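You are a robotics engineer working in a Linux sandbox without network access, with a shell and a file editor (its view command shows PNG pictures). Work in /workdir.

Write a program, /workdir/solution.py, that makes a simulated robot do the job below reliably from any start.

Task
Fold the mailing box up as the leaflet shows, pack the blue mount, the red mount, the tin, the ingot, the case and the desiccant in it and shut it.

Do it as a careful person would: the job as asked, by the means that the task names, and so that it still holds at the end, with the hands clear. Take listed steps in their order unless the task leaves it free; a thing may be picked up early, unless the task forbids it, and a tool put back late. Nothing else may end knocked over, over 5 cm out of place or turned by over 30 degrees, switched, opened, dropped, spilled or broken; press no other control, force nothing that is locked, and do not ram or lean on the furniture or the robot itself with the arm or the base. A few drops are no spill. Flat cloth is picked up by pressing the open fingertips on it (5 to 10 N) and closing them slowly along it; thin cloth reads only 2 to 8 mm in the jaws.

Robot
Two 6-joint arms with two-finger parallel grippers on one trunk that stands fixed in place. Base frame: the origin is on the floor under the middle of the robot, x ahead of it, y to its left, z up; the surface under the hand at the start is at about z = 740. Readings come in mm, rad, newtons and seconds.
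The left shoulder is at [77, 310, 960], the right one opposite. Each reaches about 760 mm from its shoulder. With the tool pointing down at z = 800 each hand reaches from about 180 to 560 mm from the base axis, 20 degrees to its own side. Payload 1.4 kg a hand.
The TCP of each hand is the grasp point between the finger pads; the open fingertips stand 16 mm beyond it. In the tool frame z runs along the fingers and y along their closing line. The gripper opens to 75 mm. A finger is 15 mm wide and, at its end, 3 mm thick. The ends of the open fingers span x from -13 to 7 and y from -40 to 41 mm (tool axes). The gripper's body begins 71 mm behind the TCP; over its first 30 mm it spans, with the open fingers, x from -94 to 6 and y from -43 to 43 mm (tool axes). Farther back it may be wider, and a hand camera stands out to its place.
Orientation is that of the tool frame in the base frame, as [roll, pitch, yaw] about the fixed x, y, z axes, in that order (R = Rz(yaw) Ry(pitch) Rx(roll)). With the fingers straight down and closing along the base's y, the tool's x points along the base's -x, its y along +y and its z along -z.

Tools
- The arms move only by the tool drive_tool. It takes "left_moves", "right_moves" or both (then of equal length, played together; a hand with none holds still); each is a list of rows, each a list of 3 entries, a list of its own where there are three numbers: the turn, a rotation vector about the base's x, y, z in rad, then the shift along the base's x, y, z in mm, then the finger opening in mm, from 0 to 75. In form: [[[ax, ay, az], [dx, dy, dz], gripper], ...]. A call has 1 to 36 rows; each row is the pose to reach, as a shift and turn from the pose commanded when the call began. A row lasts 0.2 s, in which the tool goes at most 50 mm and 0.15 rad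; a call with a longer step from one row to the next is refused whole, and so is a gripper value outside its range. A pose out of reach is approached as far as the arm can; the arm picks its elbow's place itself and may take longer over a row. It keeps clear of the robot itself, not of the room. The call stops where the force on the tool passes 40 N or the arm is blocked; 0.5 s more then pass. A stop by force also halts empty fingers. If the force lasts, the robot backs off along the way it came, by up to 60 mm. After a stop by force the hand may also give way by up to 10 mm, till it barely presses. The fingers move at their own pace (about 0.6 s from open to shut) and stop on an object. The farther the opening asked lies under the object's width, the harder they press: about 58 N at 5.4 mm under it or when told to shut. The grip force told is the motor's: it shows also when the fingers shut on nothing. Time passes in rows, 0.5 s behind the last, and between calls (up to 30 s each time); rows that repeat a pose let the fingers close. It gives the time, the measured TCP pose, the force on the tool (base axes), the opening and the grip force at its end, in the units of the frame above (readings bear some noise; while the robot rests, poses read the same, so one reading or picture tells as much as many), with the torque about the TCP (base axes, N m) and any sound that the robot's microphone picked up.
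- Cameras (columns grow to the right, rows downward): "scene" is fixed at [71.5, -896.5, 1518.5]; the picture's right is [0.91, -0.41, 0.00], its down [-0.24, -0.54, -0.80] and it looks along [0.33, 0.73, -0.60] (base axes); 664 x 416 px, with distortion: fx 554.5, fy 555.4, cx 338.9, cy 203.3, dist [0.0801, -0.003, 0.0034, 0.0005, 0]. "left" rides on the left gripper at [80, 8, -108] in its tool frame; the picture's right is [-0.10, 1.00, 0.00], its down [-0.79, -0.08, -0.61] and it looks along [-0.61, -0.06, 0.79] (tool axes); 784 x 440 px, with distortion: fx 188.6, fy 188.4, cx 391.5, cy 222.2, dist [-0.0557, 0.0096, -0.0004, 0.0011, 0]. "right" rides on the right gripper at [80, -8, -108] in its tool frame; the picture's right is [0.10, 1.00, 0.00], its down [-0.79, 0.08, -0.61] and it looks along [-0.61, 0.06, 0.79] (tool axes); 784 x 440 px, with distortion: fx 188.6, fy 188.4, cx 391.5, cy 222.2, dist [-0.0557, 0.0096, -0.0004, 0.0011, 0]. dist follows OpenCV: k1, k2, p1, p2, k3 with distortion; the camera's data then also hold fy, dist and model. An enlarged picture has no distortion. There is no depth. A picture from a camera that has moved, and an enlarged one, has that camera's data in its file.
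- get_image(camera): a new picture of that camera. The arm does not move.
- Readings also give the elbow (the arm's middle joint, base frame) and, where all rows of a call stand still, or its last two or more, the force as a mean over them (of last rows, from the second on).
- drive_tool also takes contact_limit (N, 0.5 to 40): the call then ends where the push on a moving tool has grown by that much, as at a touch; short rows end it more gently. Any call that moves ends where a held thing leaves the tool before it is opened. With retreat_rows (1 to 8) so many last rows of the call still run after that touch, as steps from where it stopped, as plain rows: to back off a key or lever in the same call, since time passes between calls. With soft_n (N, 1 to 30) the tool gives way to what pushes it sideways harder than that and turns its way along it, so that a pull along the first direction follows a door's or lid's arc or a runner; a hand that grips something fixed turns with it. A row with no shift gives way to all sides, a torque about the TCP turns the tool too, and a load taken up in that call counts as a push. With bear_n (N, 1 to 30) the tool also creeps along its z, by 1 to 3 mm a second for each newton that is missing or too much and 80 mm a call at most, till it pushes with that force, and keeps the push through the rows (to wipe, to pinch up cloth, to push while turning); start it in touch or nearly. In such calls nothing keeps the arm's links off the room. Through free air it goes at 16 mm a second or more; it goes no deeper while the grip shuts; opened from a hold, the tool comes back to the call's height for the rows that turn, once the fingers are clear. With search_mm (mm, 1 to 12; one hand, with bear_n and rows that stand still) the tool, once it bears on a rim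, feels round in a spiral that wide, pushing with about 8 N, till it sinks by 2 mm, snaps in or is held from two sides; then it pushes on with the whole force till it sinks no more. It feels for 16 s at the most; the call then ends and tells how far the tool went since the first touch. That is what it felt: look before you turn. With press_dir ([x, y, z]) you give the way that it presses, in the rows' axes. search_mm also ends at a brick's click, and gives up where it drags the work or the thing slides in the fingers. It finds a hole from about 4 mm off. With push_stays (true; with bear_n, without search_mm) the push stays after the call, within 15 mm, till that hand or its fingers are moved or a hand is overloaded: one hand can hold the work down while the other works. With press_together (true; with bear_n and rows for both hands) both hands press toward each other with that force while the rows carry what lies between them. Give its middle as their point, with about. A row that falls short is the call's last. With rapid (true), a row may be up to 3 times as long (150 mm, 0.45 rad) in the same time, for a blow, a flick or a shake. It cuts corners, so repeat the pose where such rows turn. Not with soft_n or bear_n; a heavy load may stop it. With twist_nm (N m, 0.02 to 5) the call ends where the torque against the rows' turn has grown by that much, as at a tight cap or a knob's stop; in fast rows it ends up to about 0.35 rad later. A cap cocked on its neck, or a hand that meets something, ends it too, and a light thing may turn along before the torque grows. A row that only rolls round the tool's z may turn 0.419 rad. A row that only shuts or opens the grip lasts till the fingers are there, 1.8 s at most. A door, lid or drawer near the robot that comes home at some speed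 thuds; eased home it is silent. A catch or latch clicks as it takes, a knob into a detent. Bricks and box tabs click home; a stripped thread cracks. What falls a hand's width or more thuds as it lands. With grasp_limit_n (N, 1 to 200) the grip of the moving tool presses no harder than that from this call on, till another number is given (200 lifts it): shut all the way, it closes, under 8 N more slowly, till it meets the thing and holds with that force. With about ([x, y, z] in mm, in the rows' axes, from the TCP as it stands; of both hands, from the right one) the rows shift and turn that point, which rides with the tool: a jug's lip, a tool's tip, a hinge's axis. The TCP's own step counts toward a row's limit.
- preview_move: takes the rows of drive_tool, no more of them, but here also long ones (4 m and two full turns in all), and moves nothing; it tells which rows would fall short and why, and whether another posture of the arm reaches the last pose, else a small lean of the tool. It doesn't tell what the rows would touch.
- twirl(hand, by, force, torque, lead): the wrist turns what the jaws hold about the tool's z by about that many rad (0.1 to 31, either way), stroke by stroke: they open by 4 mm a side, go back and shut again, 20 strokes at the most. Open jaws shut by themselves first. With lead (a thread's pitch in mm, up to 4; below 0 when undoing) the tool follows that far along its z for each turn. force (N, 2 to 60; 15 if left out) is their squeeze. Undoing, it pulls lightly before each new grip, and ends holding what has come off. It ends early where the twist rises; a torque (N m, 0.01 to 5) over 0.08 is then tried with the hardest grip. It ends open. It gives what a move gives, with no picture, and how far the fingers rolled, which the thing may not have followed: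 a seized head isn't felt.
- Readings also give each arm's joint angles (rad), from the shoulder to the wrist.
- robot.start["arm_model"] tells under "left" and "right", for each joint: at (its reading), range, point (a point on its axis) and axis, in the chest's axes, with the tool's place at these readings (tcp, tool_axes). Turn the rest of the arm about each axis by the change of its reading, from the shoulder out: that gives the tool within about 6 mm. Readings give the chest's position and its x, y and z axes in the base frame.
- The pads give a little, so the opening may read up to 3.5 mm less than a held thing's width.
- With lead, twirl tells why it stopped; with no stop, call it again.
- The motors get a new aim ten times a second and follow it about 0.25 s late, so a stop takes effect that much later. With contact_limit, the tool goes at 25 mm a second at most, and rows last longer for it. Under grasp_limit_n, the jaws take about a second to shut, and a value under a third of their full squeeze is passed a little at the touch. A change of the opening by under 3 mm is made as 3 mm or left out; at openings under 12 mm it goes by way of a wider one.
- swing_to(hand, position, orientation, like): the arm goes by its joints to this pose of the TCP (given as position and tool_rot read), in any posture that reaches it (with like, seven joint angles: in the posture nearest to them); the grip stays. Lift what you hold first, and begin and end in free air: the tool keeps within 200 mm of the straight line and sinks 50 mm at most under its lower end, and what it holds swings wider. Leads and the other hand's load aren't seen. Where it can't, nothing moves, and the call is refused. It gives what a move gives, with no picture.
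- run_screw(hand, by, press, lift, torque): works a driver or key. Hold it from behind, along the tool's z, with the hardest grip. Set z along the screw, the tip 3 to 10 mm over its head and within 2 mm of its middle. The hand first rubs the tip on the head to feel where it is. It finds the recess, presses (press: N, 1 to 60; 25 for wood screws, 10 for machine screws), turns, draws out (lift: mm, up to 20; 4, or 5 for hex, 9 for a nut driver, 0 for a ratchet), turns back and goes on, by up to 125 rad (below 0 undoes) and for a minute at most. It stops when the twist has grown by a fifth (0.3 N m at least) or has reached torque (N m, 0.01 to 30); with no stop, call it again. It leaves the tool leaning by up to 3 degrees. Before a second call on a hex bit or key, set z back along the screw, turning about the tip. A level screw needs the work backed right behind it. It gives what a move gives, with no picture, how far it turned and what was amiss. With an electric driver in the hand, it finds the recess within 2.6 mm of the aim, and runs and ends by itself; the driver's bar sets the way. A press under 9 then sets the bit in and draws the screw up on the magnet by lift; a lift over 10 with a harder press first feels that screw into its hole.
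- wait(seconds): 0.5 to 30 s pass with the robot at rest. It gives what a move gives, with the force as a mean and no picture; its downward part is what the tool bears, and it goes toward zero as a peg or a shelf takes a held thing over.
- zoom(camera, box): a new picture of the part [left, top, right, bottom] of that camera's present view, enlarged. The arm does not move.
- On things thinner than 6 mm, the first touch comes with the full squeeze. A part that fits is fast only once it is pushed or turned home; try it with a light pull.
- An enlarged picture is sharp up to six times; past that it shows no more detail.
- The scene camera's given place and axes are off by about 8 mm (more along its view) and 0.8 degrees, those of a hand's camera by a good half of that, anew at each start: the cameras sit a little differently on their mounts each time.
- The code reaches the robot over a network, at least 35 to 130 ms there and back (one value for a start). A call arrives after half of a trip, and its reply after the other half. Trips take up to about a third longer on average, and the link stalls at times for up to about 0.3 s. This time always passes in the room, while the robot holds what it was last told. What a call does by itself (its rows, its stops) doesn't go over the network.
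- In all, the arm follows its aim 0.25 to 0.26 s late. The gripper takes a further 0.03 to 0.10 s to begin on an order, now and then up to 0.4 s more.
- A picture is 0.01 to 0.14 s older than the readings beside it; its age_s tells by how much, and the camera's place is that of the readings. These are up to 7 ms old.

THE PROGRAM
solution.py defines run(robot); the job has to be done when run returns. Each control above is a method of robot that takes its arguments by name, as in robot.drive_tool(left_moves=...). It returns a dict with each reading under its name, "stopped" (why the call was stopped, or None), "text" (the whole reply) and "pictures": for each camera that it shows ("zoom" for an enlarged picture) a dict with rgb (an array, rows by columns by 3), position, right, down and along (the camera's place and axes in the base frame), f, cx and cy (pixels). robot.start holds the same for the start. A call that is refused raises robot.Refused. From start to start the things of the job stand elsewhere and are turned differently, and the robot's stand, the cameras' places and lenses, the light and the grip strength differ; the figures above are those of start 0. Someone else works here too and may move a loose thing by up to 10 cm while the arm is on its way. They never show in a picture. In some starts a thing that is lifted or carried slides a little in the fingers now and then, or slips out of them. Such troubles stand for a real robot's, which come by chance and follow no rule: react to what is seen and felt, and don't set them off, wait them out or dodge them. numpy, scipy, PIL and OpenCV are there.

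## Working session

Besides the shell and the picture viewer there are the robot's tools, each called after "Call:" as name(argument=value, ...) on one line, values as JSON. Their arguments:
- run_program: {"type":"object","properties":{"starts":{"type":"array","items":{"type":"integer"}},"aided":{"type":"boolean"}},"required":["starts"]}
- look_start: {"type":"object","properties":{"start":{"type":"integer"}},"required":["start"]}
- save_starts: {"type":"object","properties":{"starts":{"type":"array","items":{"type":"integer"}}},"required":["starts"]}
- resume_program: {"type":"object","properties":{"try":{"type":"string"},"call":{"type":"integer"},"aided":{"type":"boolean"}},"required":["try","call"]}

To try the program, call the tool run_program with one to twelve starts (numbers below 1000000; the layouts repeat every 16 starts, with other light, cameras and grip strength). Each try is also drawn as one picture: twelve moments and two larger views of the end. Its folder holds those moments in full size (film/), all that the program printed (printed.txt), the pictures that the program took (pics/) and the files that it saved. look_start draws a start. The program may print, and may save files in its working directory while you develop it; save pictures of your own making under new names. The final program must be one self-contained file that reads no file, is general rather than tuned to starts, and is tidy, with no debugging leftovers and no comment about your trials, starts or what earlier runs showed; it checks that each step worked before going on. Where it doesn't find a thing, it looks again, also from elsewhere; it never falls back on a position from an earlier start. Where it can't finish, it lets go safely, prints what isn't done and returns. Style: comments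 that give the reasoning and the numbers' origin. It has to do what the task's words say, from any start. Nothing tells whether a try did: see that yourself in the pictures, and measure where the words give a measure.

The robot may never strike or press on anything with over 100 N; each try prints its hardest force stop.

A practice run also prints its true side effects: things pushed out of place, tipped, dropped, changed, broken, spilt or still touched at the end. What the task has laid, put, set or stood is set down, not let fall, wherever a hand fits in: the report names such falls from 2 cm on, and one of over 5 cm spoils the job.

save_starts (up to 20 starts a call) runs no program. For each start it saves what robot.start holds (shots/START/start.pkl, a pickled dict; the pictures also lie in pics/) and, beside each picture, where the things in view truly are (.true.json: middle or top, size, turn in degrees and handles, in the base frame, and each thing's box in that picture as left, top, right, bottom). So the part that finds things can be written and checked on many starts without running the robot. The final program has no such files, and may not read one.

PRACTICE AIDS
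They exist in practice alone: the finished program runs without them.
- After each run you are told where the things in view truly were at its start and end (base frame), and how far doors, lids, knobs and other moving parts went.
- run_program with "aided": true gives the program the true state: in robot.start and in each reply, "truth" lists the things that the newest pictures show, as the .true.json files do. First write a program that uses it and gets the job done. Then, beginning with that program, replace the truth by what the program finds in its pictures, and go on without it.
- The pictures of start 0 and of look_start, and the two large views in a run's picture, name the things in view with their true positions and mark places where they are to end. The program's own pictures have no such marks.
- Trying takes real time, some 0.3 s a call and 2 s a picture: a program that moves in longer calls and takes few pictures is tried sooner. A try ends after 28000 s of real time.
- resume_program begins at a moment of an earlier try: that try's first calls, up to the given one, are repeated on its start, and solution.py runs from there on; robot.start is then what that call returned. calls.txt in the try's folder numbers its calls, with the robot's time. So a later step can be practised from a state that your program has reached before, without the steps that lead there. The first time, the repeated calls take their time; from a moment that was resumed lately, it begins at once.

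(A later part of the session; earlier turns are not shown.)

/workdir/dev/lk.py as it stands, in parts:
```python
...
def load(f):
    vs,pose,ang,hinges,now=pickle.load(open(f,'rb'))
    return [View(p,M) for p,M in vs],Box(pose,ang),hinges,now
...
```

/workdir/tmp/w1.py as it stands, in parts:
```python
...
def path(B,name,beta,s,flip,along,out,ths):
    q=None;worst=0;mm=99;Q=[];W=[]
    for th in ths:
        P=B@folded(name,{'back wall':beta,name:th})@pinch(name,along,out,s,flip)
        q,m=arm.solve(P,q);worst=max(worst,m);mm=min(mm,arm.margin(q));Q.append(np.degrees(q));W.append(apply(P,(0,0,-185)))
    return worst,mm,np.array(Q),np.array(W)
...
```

```bash
cd /workdir && cat > dev/contents.py <<'E'
import sys,glob,os,cv2,numpy as np,json
pre,end=[],[]
for d in sorted(glob.glob('runs/111_start*')+glob.glob('runs/112_start*')):
    fs=sorted(glob.glob(d+'/pics/*_left.png'),key=lambda f:int(os.path.basename(f).split('_')[0]))
    for lst,f in ((pre,fs[-9]),(end,fs[-3])):
        im=cv2.imread(f);j=json.load(open(f[:-4]+'.json'))
        p=np.array([403,48,760])-np.array(j['position'])
        z=p@j['along'];x=int(j['cx']+j['f']*(p@j['right'])/z);y=int(j['cy']+j['f']*(p@j['down'])/z)
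        x=np.clip(x,130,784-130);y=np.clip(y,105,440-105)
        t=im[y-105:y+105,x-130:x+130].copy()
        cv2.putText(t,d.split('start')[1],(4,14),0,0.5,(0,255,255),1)
        lst.append(t)
for name,tiles in (('contents',pre),('ends',end)):
    cv2.imwrite(f'tmp/{name}.png',np.vstack([np.hstack(tiles[i:i+6]) for i in range(0,24,6)]))
E
python3 dev/contents.py
```

```text
(no output)
```

View /workdir/tmp/contents.png

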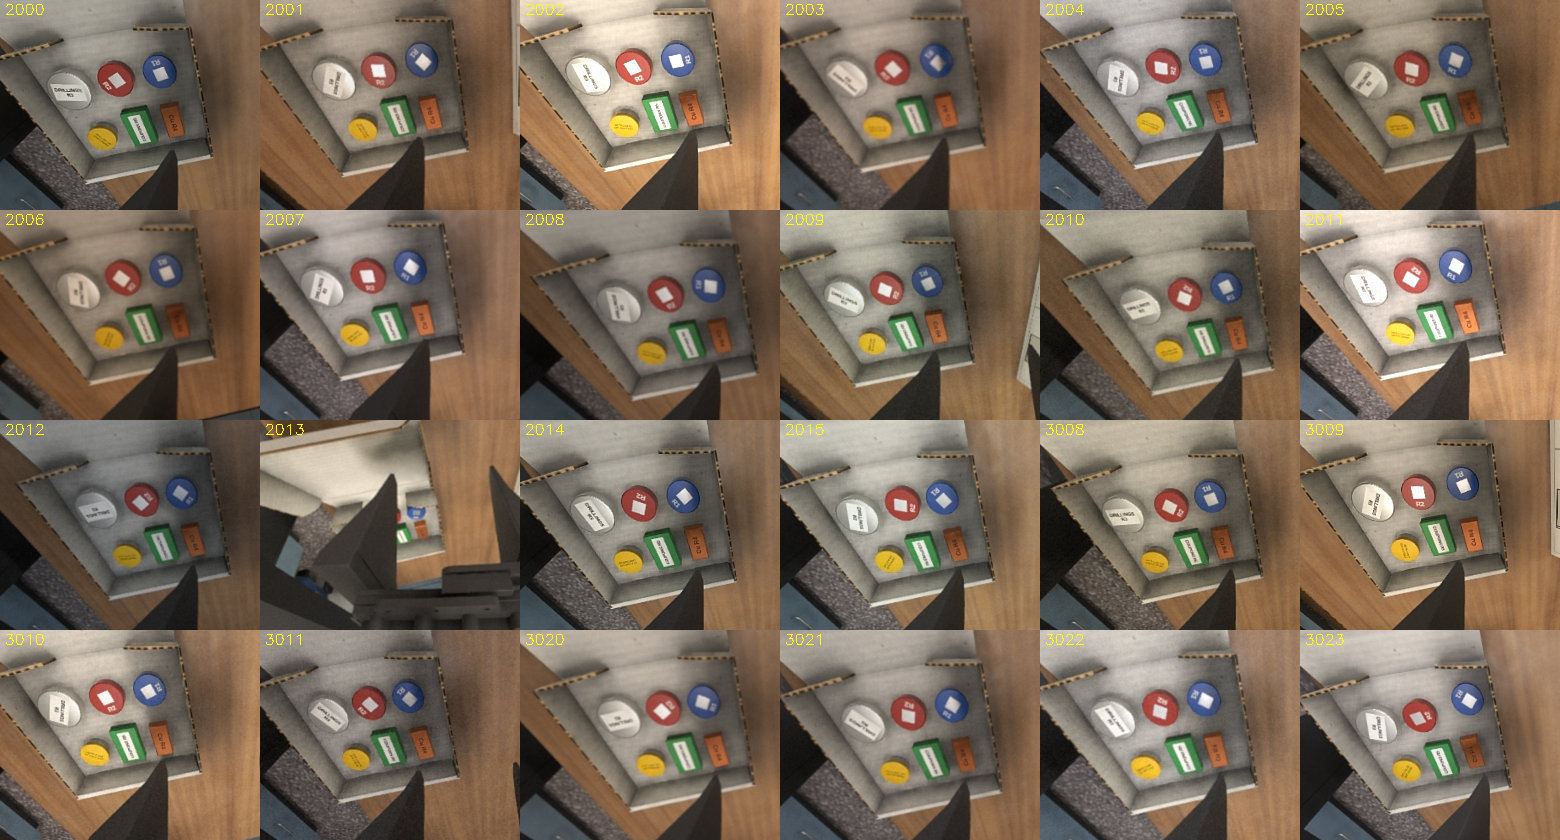

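View /workdir/tmp/ends.png

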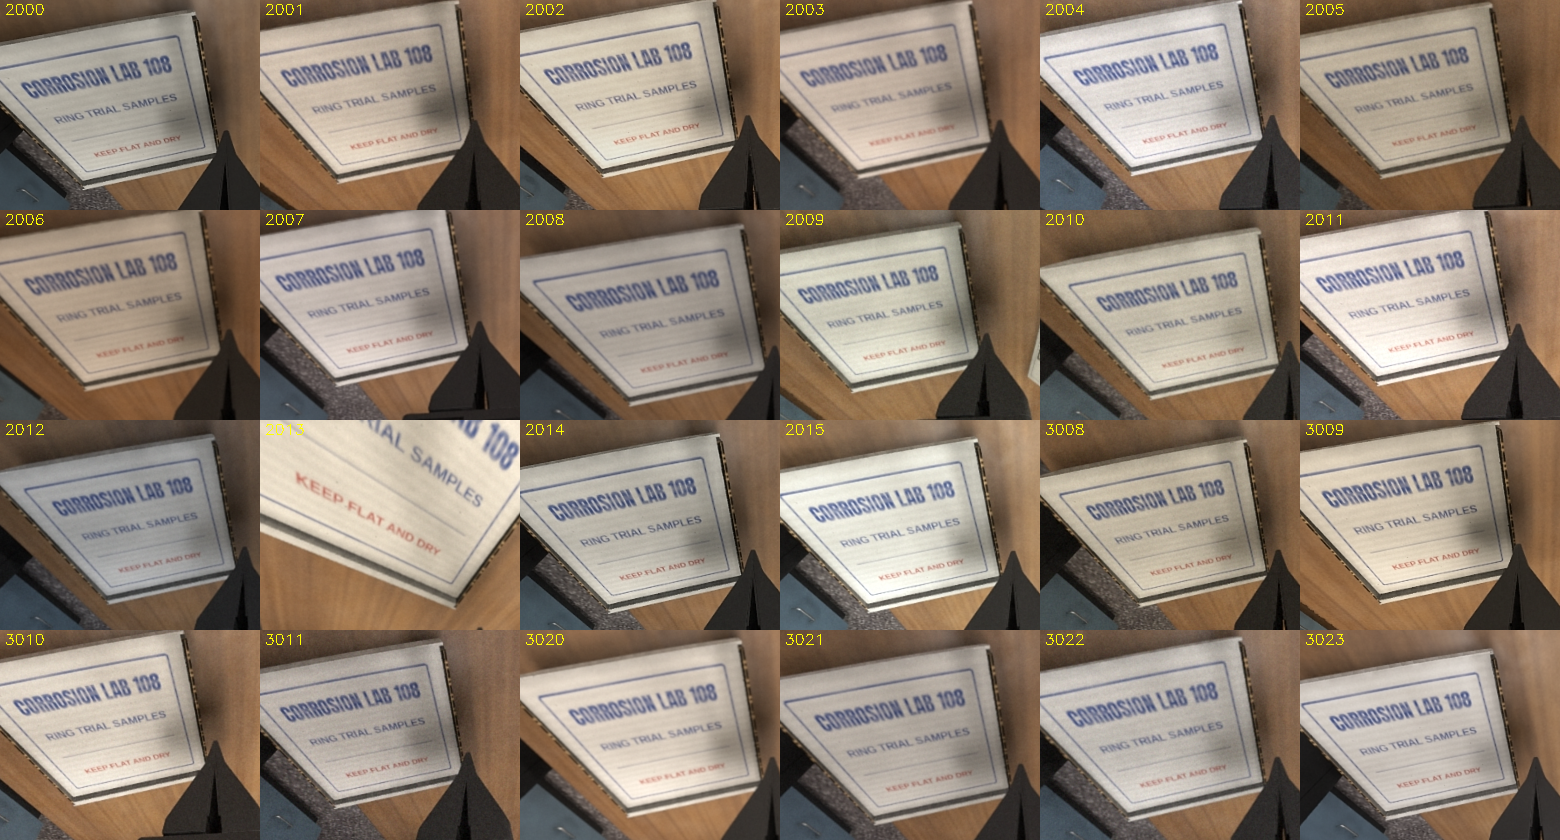

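```bash
cd /workdir && cat > dev/retries.py <<'E'
import glob,os,re
for d in sorted(glob.glob('runs/111_start*')+glob.glob('runs/112_start*')):
    fs=sorted((int(os.path.basename(f).split('_')[0]),os.path.basename(f).split('_')[1][0]) for f in glob.glob(d+'/pics/*.png'))
    calls=[l.split() for l in open(d+'/calls.txt')]
    gi=[(int(c[0]),float(c[1])) for c in calls if c[3]=='get_image']
    cams=[c for n,c in fs if n>0]
    cams=cams[:len(gi)]
    out=[];i=0
    while i<len(gi)-5:
        if all(c=='r' for c in cams[i:i+6]) and all(gi[k+1][0]-gi[k][0]<=4 for k in range(i,i+5)):
            j=i
            while j+1<len(gi) and cams[j+1]=='r' and gi[j+1][0]-gi[j][0]<=4: j+=1
            out.append(f'{gi[i][1]:.0f}s(n={j-i+1},prev {cams[i-1]} {gi[i][0]-gi[i-1][0]})');i=j+1
        else: i+=1
    print(d[-4:],len(gi),len(cams),out)
E
python3 dev/retries.py
```

```text
2000 137 137 ['58s(n=11,prev l 4)', '119s(n=7,prev l 4)', '179s(n=7,prev r 14)']
2001 144 144 ['61s(n=11,prev l 4)', '121s(n=7,prev l 4)', '1238s(n=6,prev r 9)']
2002 140 140 ['62s(n=11,prev l 4)', '128s(n=7,prev l 4)', '1301s(n=6,prev r 9)']
2003 145 145 ['61s(n=11,prev l 4)', '120s(n=6,prev l 4)', '1334s(n=6,prev r 7)', '1404s(n=6,prev r 9)']
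2004 130 130 ['59s(n=11,prev l 4)', '119s(n=7,prev l 4)']
2005 136 136 ['62s(n=11,prev l 4)', '128s(n=7,prev l 4)', '171s(n=7,prev r 8)']
2006 147 147 ['62s(n=11,prev l 4)', '129s(n=7,prev l 4)', '1244s(n=6,prev r 9)', '1406s(n=6,prev r 5)']
2007 140 140 ['61s(n=11,prev l 4)', '121s(n=6,prev l 4)', '1201s(n=6,prev r 7)']
2008 142 142 ['60s(n=11,prev l 4)', '124s(n=7,prev l 4)', '1384s(n=6,prev r 9)']
2009 144 144 ['63s(n=11,prev l 4)', '124s(n=6,prev l 4)', '1273s(n=7,prev r 5)']
2010 133 133 ['60s(n=11,prev l 4)', '120s(n=7,prev l 4)']
2011 134 134 ['64s(n=11,prev l 4)', '129s(n=7,prev l 4)', '1231s(n=6,prev r 9)']
2012 134 134 ['60s(n=11,prev l 4)', '119s(n=7,prev l 4)']
2013 141 141 ['57s(n=11,prev l 4)', '116s(n=7,prev l 4)']
2014 137 137 ['63s(n=11,prev l 4)', '129s(n=7,prev l 4)', '171s(n=7,prev r 8)']
2015 140 140 ['59s(n=11,prev l 4)', '120s(n=7,prev l 4)', '192s(n=7,prev r 8)']
3008 156 156 ['62s(n=11,prev l 4)', '125s(n=7,prev l 4)', '186s(n=7,prev r 14)', '1516s(n=6,prev r 12)']
3009 127 127 ['61s(n=11,prev l 4)', '122s(n=7,prev l 4)']
3010 143 143 ['61s(n=11,prev l 4)', '126s(n=7,prev l 4)']
3011 143 143 ['60s(n=11,prev l 4)', '119s(n=6,prev l 4)', '1202s(n=6,prev r 15)', '1354s(n=6,prev r 7)']
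3020 130 130 ['58s(n=11,prev l 4)', '116s(n=7,prev l 4)']
3021 138 138 ['59s(n=11,prev l 4)', '118s(n=7,prev l 4)', '159s(n=7,prev r 8)']
3022 139 139 ['58s(n=11,prev l 4)', '120s(n=7,prev l 4)', '1232s(n=6,prev r 9)']
3023 148 148 ['59s(n=11,prev l 4)', '120s(n=7,prev l 4)', '1174s(n=6,prev r 9)', '1223s(n=6,prev r 7)']
```

```bash
cd /workdir && cat >> dev/retries.py <<'E'
    i=0
    while i<len(gi)-5:
        if all(c=='r' for c in cams[i:i+6]) and all(gi[k+1][0]-gi[k][0]<=4 for k in range(i,i+5)):
            j=i
            while j+1<len(gi) and cams[j+1]=='r' and gi[j+1][0]-gi[j][0]<=4: j+=1
            if cams[i-1]=='r':
                a,b=gi[i-1][0],gi[i][0]
                print('     ',a,' '.join(f"{calls[k][3][0]}{float(calls[k][1])-float(calls[k-1][1]):.1f}" for k in range(a,b)))
            i=j+1
        else: i+=1
E
python3 dev/retries.py | sed 's/\[.*//' ; grep -h -B3 -A1 "TRANSFER .* False" runs/107_start*/log.txt | cut -c1-170 | head -90
```

```text
2000 137 137 
      115 d1.0 d1.2 d2.3 d1.2 d1.7 d0.7 d0.8 d1.2 d1.1 d1.4 d1.3 d2.2 w1.1 g0.0
2001 144 144 
      685 d1.0 d1.3 d3.2 d1.4 d1.4 d1.3 d2.8 w1.1 g0.2
2002 140 140 
      705 d1.1 d1.3 d3.4 d1.8 d1.5 d1.2 d6.4 w1.1 g0.2
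2003 145 145 
      741 d1.5 d6.2 d1.4 d1.0 d5.6 w1.1 g0.0
      784 d1.1 d1.2 d3.4 d1.4 d1.4 d1.5 d5.0 w1.1 g0.0
2004 130 130 
2005 136 136 
      101 d1.6 d1.3 d3.4 d1.5 d1.5 d5.1 w1.1 g0.1
2006 147 147 
      677 d1.1 d1.2 d3.5 d1.4 d1.5 d1.2 d7.1 w1.1 g0.1
      781 d1.2 d0.9 d3.3 w1.2 g0.1
2007 140 140 
      670 d1.6 d5.8 d1.4 d1.2 d3.4 w1.0 g0.1
2008 142 142 
      787 d1.1 d1.2 d3.6 d1.4 d1.4 d1.2 d5.5 w1.1 g0.1
2009 144 144 
      693 d1.3 d0.8 d1.3 w1.1 g0.2
2010 133 133 
2011 134 134 
      661 d1.2 d1.3 d3.0 d1.3 d1.5 d1.2 d2.7 w1.3 g0.1
2012 134 134 
2013 141 141 
2014 137 137 
      101 d1.1 d1.3 d3.6 d1.5 d1.4 d5.1 w1.1 g0.2
2015 140 140 
      129 d1.1 d1.2 d4.1 d1.6 d1.4 d3.5 w1.0 g0.1
3008 156 156 
      115 d1.2 d1.2 d2.3 d1.2 d1.6 d0.8 d0.9 d1.2 d1.2 d1.5 d1.3 d2.2 w1.2 g0.1
      848 d1.1 d1.3 d2.2 d2.6 d1.2 d1.6 d1.1 d1.2 s0.8 d4.7 w1.1 g0.1
3009 127 127 
3010 143 143 
3011 143 143 
      664 d1.0 d1.2 d2.3 d1.6 d3.0 d1.0 d1.5 d1.2 d1.4 d1.0 d1.2 s0.8 d4.6 w1.1 g0.1
      766 d1.1 d6.0 d1.4 d1.0 d5.6 w1.1 g0.1
3020 130 130 
3021 138 138 
      101 d1.1 d1.2 d4.2 d1.8 d1.4 d5.0 w1.1 g0.1
3022 139 139 
      703 d1.1 d1.2 d2.9 d1.2 d1.4 d1.1 d4.6 w1.0 g0.1
3023 148 148 
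      656 d1.1 d1.3 d3.5 d1.4 d1.4 d1.2 d5.8 w1.4 g0.0
      685 d1.0 d6.2 d1.4 d1.3 d4.6 w1.1 g0.0
[783 1375s]     transfer:1351<pack_item r tip [ 366.  -189.   746.3] lag [-1.  -2.7  2.3] o 0.0 g 0.1 F [0.2, 0.5, -0.2] m 51  stops so far: 1
[784 1376s]     transfer:1365<pack_item r tip [ -42.  -231.4    6.3] lag [-1.2 -2.3  2.3] o 57.6 g 0.1 F [-0.4, -0.4, 0.8] m 51  stops so far: 1
[785 1378s]     transfer:1366<pack_item r tip [ -45.2 -233.5   83.7] lag [-3.3 -2.1 -1.3] o 57.6 g 0.1 F [-0.9, 0.7, -3.7] m 37  stops so far: 1
[785 1378s] TRANSFER desiccant False [ 368. -186.  740.]
[786 1379s]     survey:1191<pack_item r tip [ -42.9 -232.2  159. ] lag [-0.9 -0.8 -3.6] o 57.6 g 0.1 F [-7.3, -2.4, -2.4] m 21  stops so far: 1
--
[147 218s]     survey:1191<spy r tip [  36.7 -147.5  191. ] lag [-1.5  0.8  1. ] o 74.6 g 0.0 F [-10.4, -7.3, -3.5] m 25 
[149 219s] SURVEY ('blue', array([-2., -2.])) ('red ', array([-1.,  1.])) ('tin', array([-2.,  1.])) ('ingo', array([0., 1.]), 0) ('case', array([0., 2.]), 2) ('desi', ar
[149 219s] SPY False [('ingo', array([0., 1.]), 0)]
[149 219s] TRANSFER ingot False [323. -83. 740.]
[150 228s]     survey:1191<clear_way r tip [ -34.1 -546.3  188.7] lag [ 0.1  0.5 -1.3] o 74.6 g 0.1 F [0.3, 0.3, -1.2] m 21 
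--
[726 1269s]     draw_near:1321<transfer r tip [ 317.1 -213.9   47. ] lag [-0.7  1.4  3. ] o 0.0 g 42.8 F [-11.5, -3.1, 3.9] m 34 
[727 1275s]     draw_near:1322<transfer r tip [ 259.3 -226.4   24.3] lag [ 0.6 -0.2  0.3] o 0.0 g 43.3 F [-4.4, -1.8, -0.4] m 34 
[728 1276s]     draw_near:1324<transfer r tip [ 258.1 -225.5   92. ] lag [-0.7  0.7 -2. ] o 0.0 g 43.5 F [2.4, -0.4, -2.3] m 34 
[728 1276s] TRANSFER desiccant False [ 726. -165.  740.]
[729 1277s]     survey:1191<pack_item r tip [ 255.5 -226.9  156.3] lag [-3.3 -0.6 -5.7] o 0.0 g 42.7 F [0.9, 1.2, -4.2] m 34 
--
[798 1416s]     transfer:1358<pack_item r tip [ 346.3 -289.7  777.6] lag [-0. -0.  0.] o 0.0 g 0.1 F [-0.5, 0.2, 0.7] m 42  stops so far: 1, the hardest at 40 N
[799 1417s]     transfer:1365<pack_item r tip [ -63.2 -335.1   37.6] lag [0. 0. 0.] o 48.0 g 0.0 F [-0.1, 0.1, 0.0] m 42  stops so far: 1, the hardest at 40 N
[800 1418s]     transfer:1366<pack_item r tip [ -64.5 -334.9   81.4] lag [-1.2  0.2 -3.6] o 48.0 g 0.0 F [1.0, 0.7, -3.7] m 42  stops so far: 1, the hardest at 40 N
[800 1418s] TRANSFER ingot False [ 349. -290.  740.]
[801 1419s]     survey:1191<pack_item r tip [ -64.5 -335.   161.5] lag [-1.3  0.2 -2.3] o 48.0 g 0.0 F [-0.2, -0.2, -3.3] m 30  stops so far: 1, the hardest at 40 N
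--
[106 155s] RAISE row 1 (right hand): the held thing left the tool; the commanded pose is now the measured one play:318 grip:372 transfer:1358 g:59
[107 156s]     transfer:1365<clear_way r tip [ -27.3 -277.1   33.3] lag [-1.7 -0.6 -1. ] o 60.1 g 0.1 F [1.2, -0.4, 0.6] m 19 
[108 157s]     transfer:1366<clear_way r tip [ -30.2 -277.3   80.1] lag [-2.9 -0.1 -4.9] o 60.1 g 0.1 F [-8.4, -5.3, -2.2] m 12 
[108 157s] TRANSFER red mount False [442. -39. 740.]
[110 163s]     survey:1191<clear_way r tip [-240.5 -587.8  189. ] lag [ 1.1  3.  -1. ] o 60.1 g 0.1 F [1.7, 0.1, 0.7] m 18 
--
[649 1187s]     transfer:1358<pack_item r tip [ 510.6 -270.8  771.7] lag [ 0.4 -0.9  0.2] o 0.0 g 34.6 F [7.9, -0.1, -0.2] m 28  stops so far: 1, the hardest at 40 N
[650 1189s]     transfer:1365<pack_item r tip [ 101.  -319.6   32.7] lag [ 0.9 -0.9  1.1] o 59.8 g 0.1 F [-2.5, -1.1, 0.5] m 28  stops so far: 1, the hardest at 40 N
[651 1190s]     transfer:1366<pack_item r tip [ 100.4 -319.3   80.3] lag [-0.6  0.3 -4.6] o 59.8 g 0.1 F [2.8, 0.0, -2.1] m 19  stops so far: 1, the hardest at 40 N
[651 1190s] TRANSFER red mount False [ 512. -271.  740.]
[652 1191s]     survey:1191<pack_item r tip [ 101.7 -319.1  166.6] lag [1.  0.5 1.8] o 59.8 g 0.0 F [-12.0, -1.3, -2.8] m 1  stops so far: 1, the hardest at 40 N
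--
[728 1318s]     draw_near:1321<transfer r tip [ 295.7 -250.7   41.7] lag [ 1.  -3.4  2.7] o 0.0 g 41.0 F [-3.7, -1.3, 4.1] m 33  stops so far: 1, the hardest at 40 N
[729 1324s]     draw_near:1322<transfer r tip [ 231.2 -255.    10.6] lag [-4.   0.4 -8.4] o 0.0 g 39.8 F [1.2, 0.2, -0.1] m 33  stops so far: 1, the hardest at 40 N
[730 1326s]     draw_near:1324<transfer r tip [ 235.7 -254.6   85.4] lag [ 0.5  0.7 -3.5] o 0.0 g 40.4 F [4.3, 0.5, -4.3] m 33  stops so far: 1, the hardest at 40 N
[730 1326s] TRANSFER ingot False [ 703. -195.  740.]
[731 1327s]     survey:1191<pack_item r tip [ 235.  -254.3  158. ] lag [-0.1  1.1 -6. ] o 0.0 g 39.8 F [-1.6, 1.0, -5.5] m 33  stops so far: 1, the hardest at 40 N
--
[801 1436s]     transfer:1358<pack_item r tip [ 573.5 -239.6  773.3] lag [0.7 0.1 1.2] o 0.0 g 16.1 F [-3.3, -0.6, -0.2] m 17  stops so far: 1, the hardest at 40 N
[802 1437s]     transfer:1365<pack_item r tip [ 162.2 -289.3   31.9] lag [-0.  -0.  -0.2] o 55.9 g 0.1 F [2.2, 0.6, -0.9] m 17  stops so far: 1, the hardest at 40 N
[803 1438s]     transfer:1366<pack_item r tip [ 160.6 -289.1   78.7] lag [-1.6  0.2 -6.2] o 55.9 g 0.0 F [-4.4, 0.2, -2.8] m 9  stops so far: 1, the hardest at 40 N
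[803 1438s] TRANSFER case False [ 576. -238.  740.]
[804 1440s]     survey:1191<pack_item r tip [ 159.  -289.8  158.1] lag [-0.7 -0.3 -3.8] o 55.9 g 0.0 F [15.7, 2.2, 3.1] m 0  stops so far: 1, the hardest at 40 N
```

```bash
cd /workdir && cat > dev/events.py <<'E'
import glob,os,cv2,numpy as np,json,sys
# the look from over the grasp, and the best view of the same spot in the survey that followed
def load(f):
    return cv2.imread(f),json.load(open(f[:-4]+'.json'))
def top(f,c,half=150):
    im,j=load(f)
    x,y=np.meshgrid(np.linspace(half,-half,200),np.linspace(half,-half,200),indexing='ij')
    p=np.stack([c[0]+x,c[1]+y,0*x+755],-1)-j['position']
    z=p@j['along'];u=j['cx']+j['f']*(p@j['right'])/z;v=j['cy']+j['f']*(p@j['down'])/z
    return cv2.remap(im,u.astype('f'),v.astype('f'),cv2.INTER_LINEAR)
ev=[(111,2001,685),(111,2002,705),(111,2003,784),(111,2005,101),(111,2006,677),(111,2008,787),(111,2011,661),(112,2014,101),(112,2015,129),(112,3021,101),(112,3022,703),(112,3023,656),(112,3008,848),(112,3011,664)]
tiles=[]
for r,s,c in ev:
    d=f'runs/{r}_start{s}'
    fs=[f for f in sorted(glob.glob(d+'/pics/*.png'),key=lambda f:int(os.path.basename(f).split('_')[0])) if int(os.path.basename(f).split('_')[0])>0]
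    gi=[int(l.split()[0]) for l in open(d+'/calls.txt') if 'get_image' in l]
    k=gi.index(c);j=load(fs[k])[1]
    P=np.array(j['position']);a=np.array(j['along']);cen=P+a*(755-P[2])/a[2]
    cen=P+(cen-P)*0.55
    def sc(f):
        j=load(f)[1];P=np.array(j['position']);a=np.array(j['along']);q=P+a*(755-P[2])/a[2]*0.3
        return np.linalg.norm((q-cen)[:2])
    t=np.hstack([top(fs[k],cen),top(min(fs[k+1:k+7],key=sc),cen),np.zeros((200,8,3),np.uint8)])
    cv2.putText(t,str(s),(4,14),0,0.5,(0,255,255),1);tiles.append(t)
while len(tiles)%4: tiles.append(0*tiles[0])
cv2.imwrite('tmp/events.png',np.vstack([np.hstack(tiles[i:i+4]) for i in range(0,len(tiles),4)]))
E
python3 dev/events.py
```

```text
(no output)
```

View /workdir/tmp/events.png

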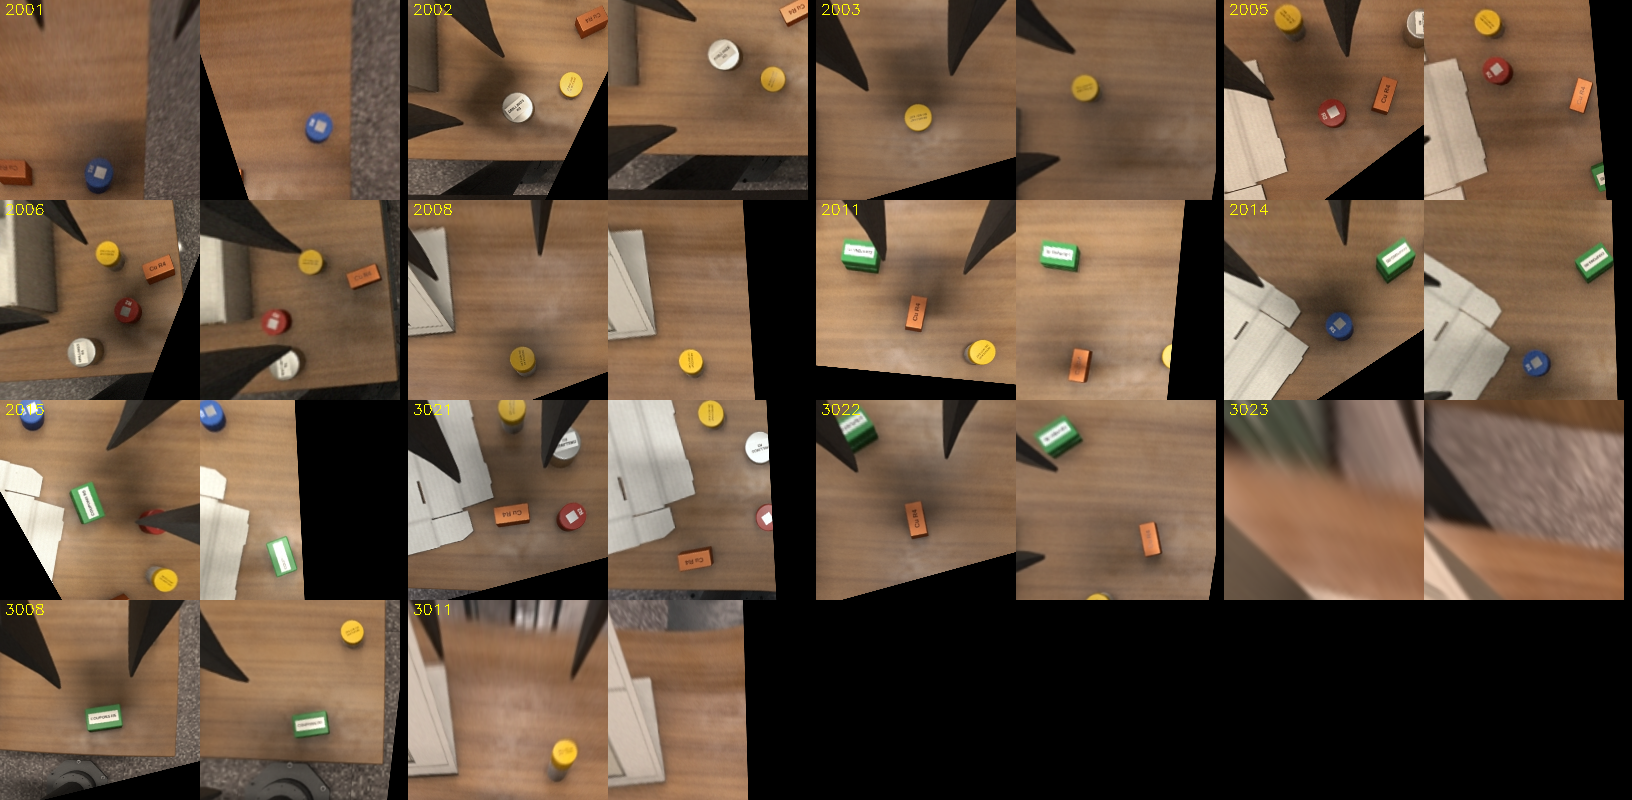

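```bash
cd /workdir && python3 - <<'E'
import glob,os,cv2,numpy as np
rows=[]
for r,s,c in [(112,3011,664),(112,3023,656)]:
    d=f'runs/{r}_start{s}'
    fs=[f for f in sorted(glob.glob(d+'/pics/*.png'),key=lambda f:int(os.path.basename(f).split('_')[0])) if int(os.path.basename(f).split('_')[0])>0]
    gi=[int(l.split()[0]) for l in open(d+'/calls.txt') if 'get_image' in l]
    k=gi.index(c)
    ims=[cv2.resize(cv2.imread(f),(523,293)) for f in (fs[k],fs[k+3],fs[k+4],fs[k+5],fs[k+6],fs[k+7])]
    for im,t in zip(ims,('before','after 3','after 4','after 5','after 6','next')): cv2.putText(im,f'{s} {t}',(4,16),0,0.6,(0,255,255),2)
    rows+=[np.hstack(ims[:3]),np.hstack(ims[3:])]
cv2.imwrite('tmp/two.png',np.vstack(rows))
E
cmp solution.py runs/112_start3023/solution.py && cmp solution.py runs/111_start2000/solution.py && echo same; grep -nE "#.*(start [0-9]|trial|earlier run|tried on|debug|TODO|test)" solution.py; awk 'length>110' solution.py | wc -l
```

```text
same
0
```

View /workdir/tmp/two.png

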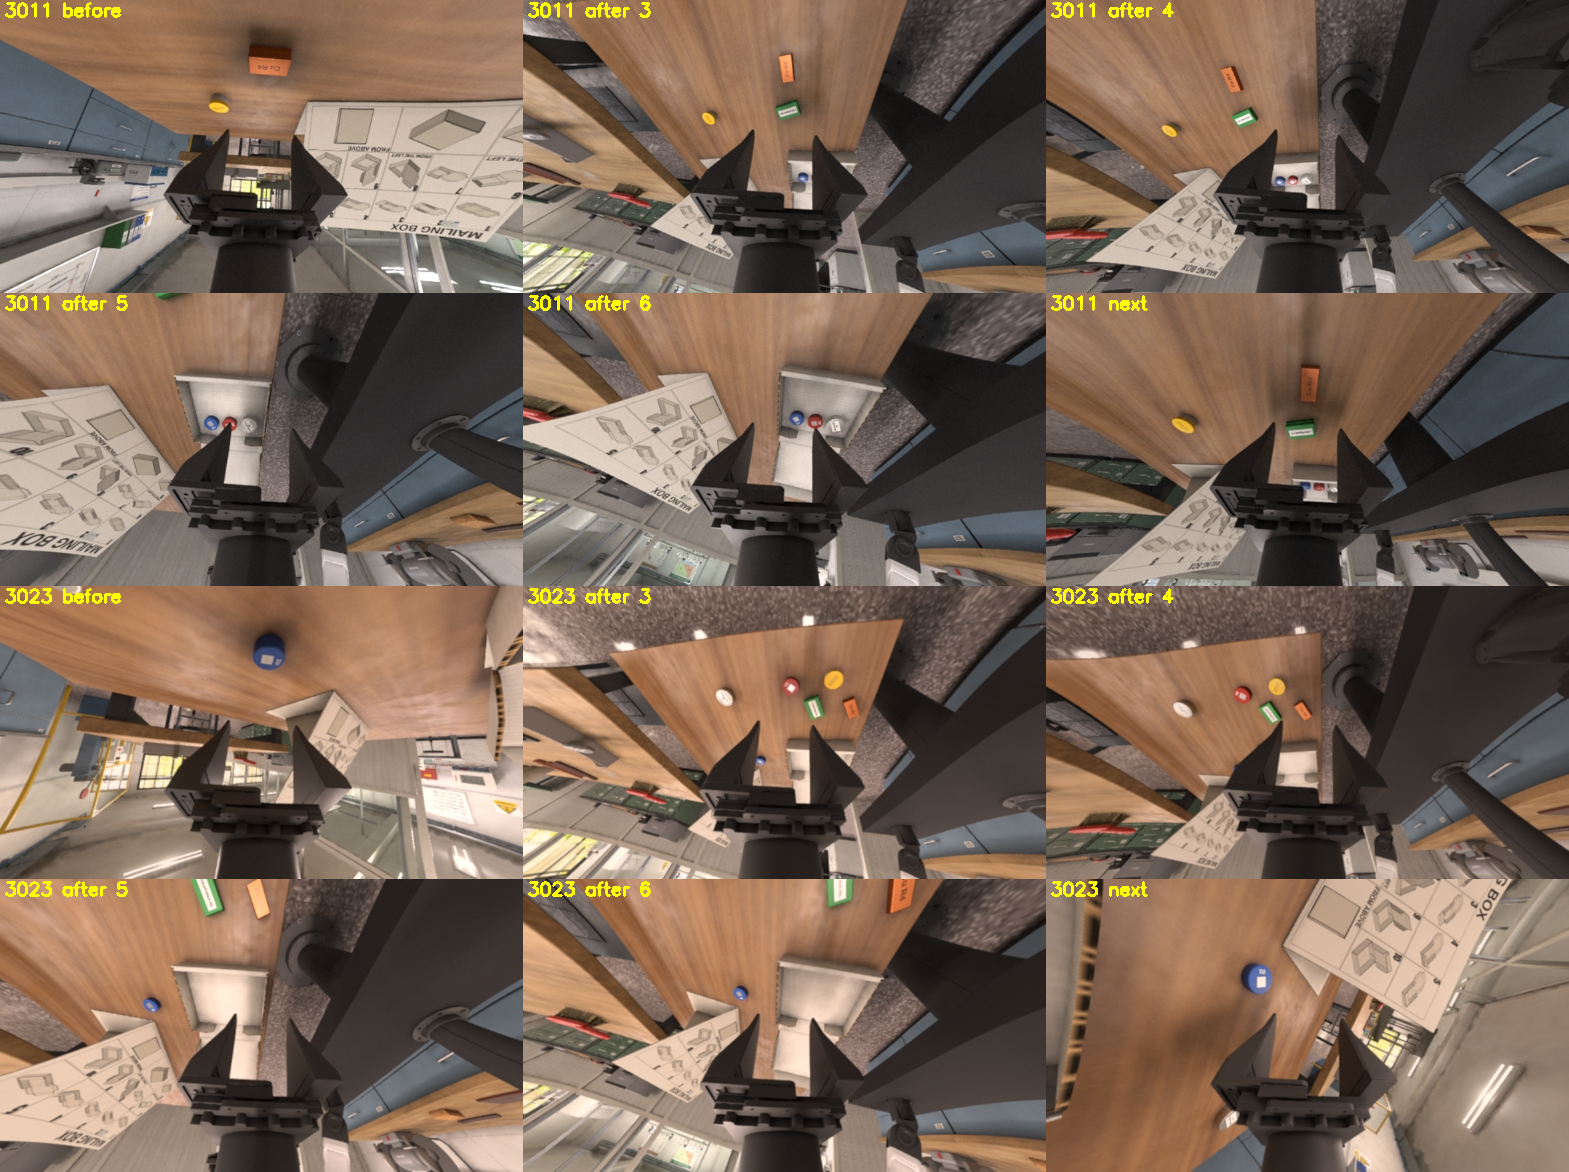

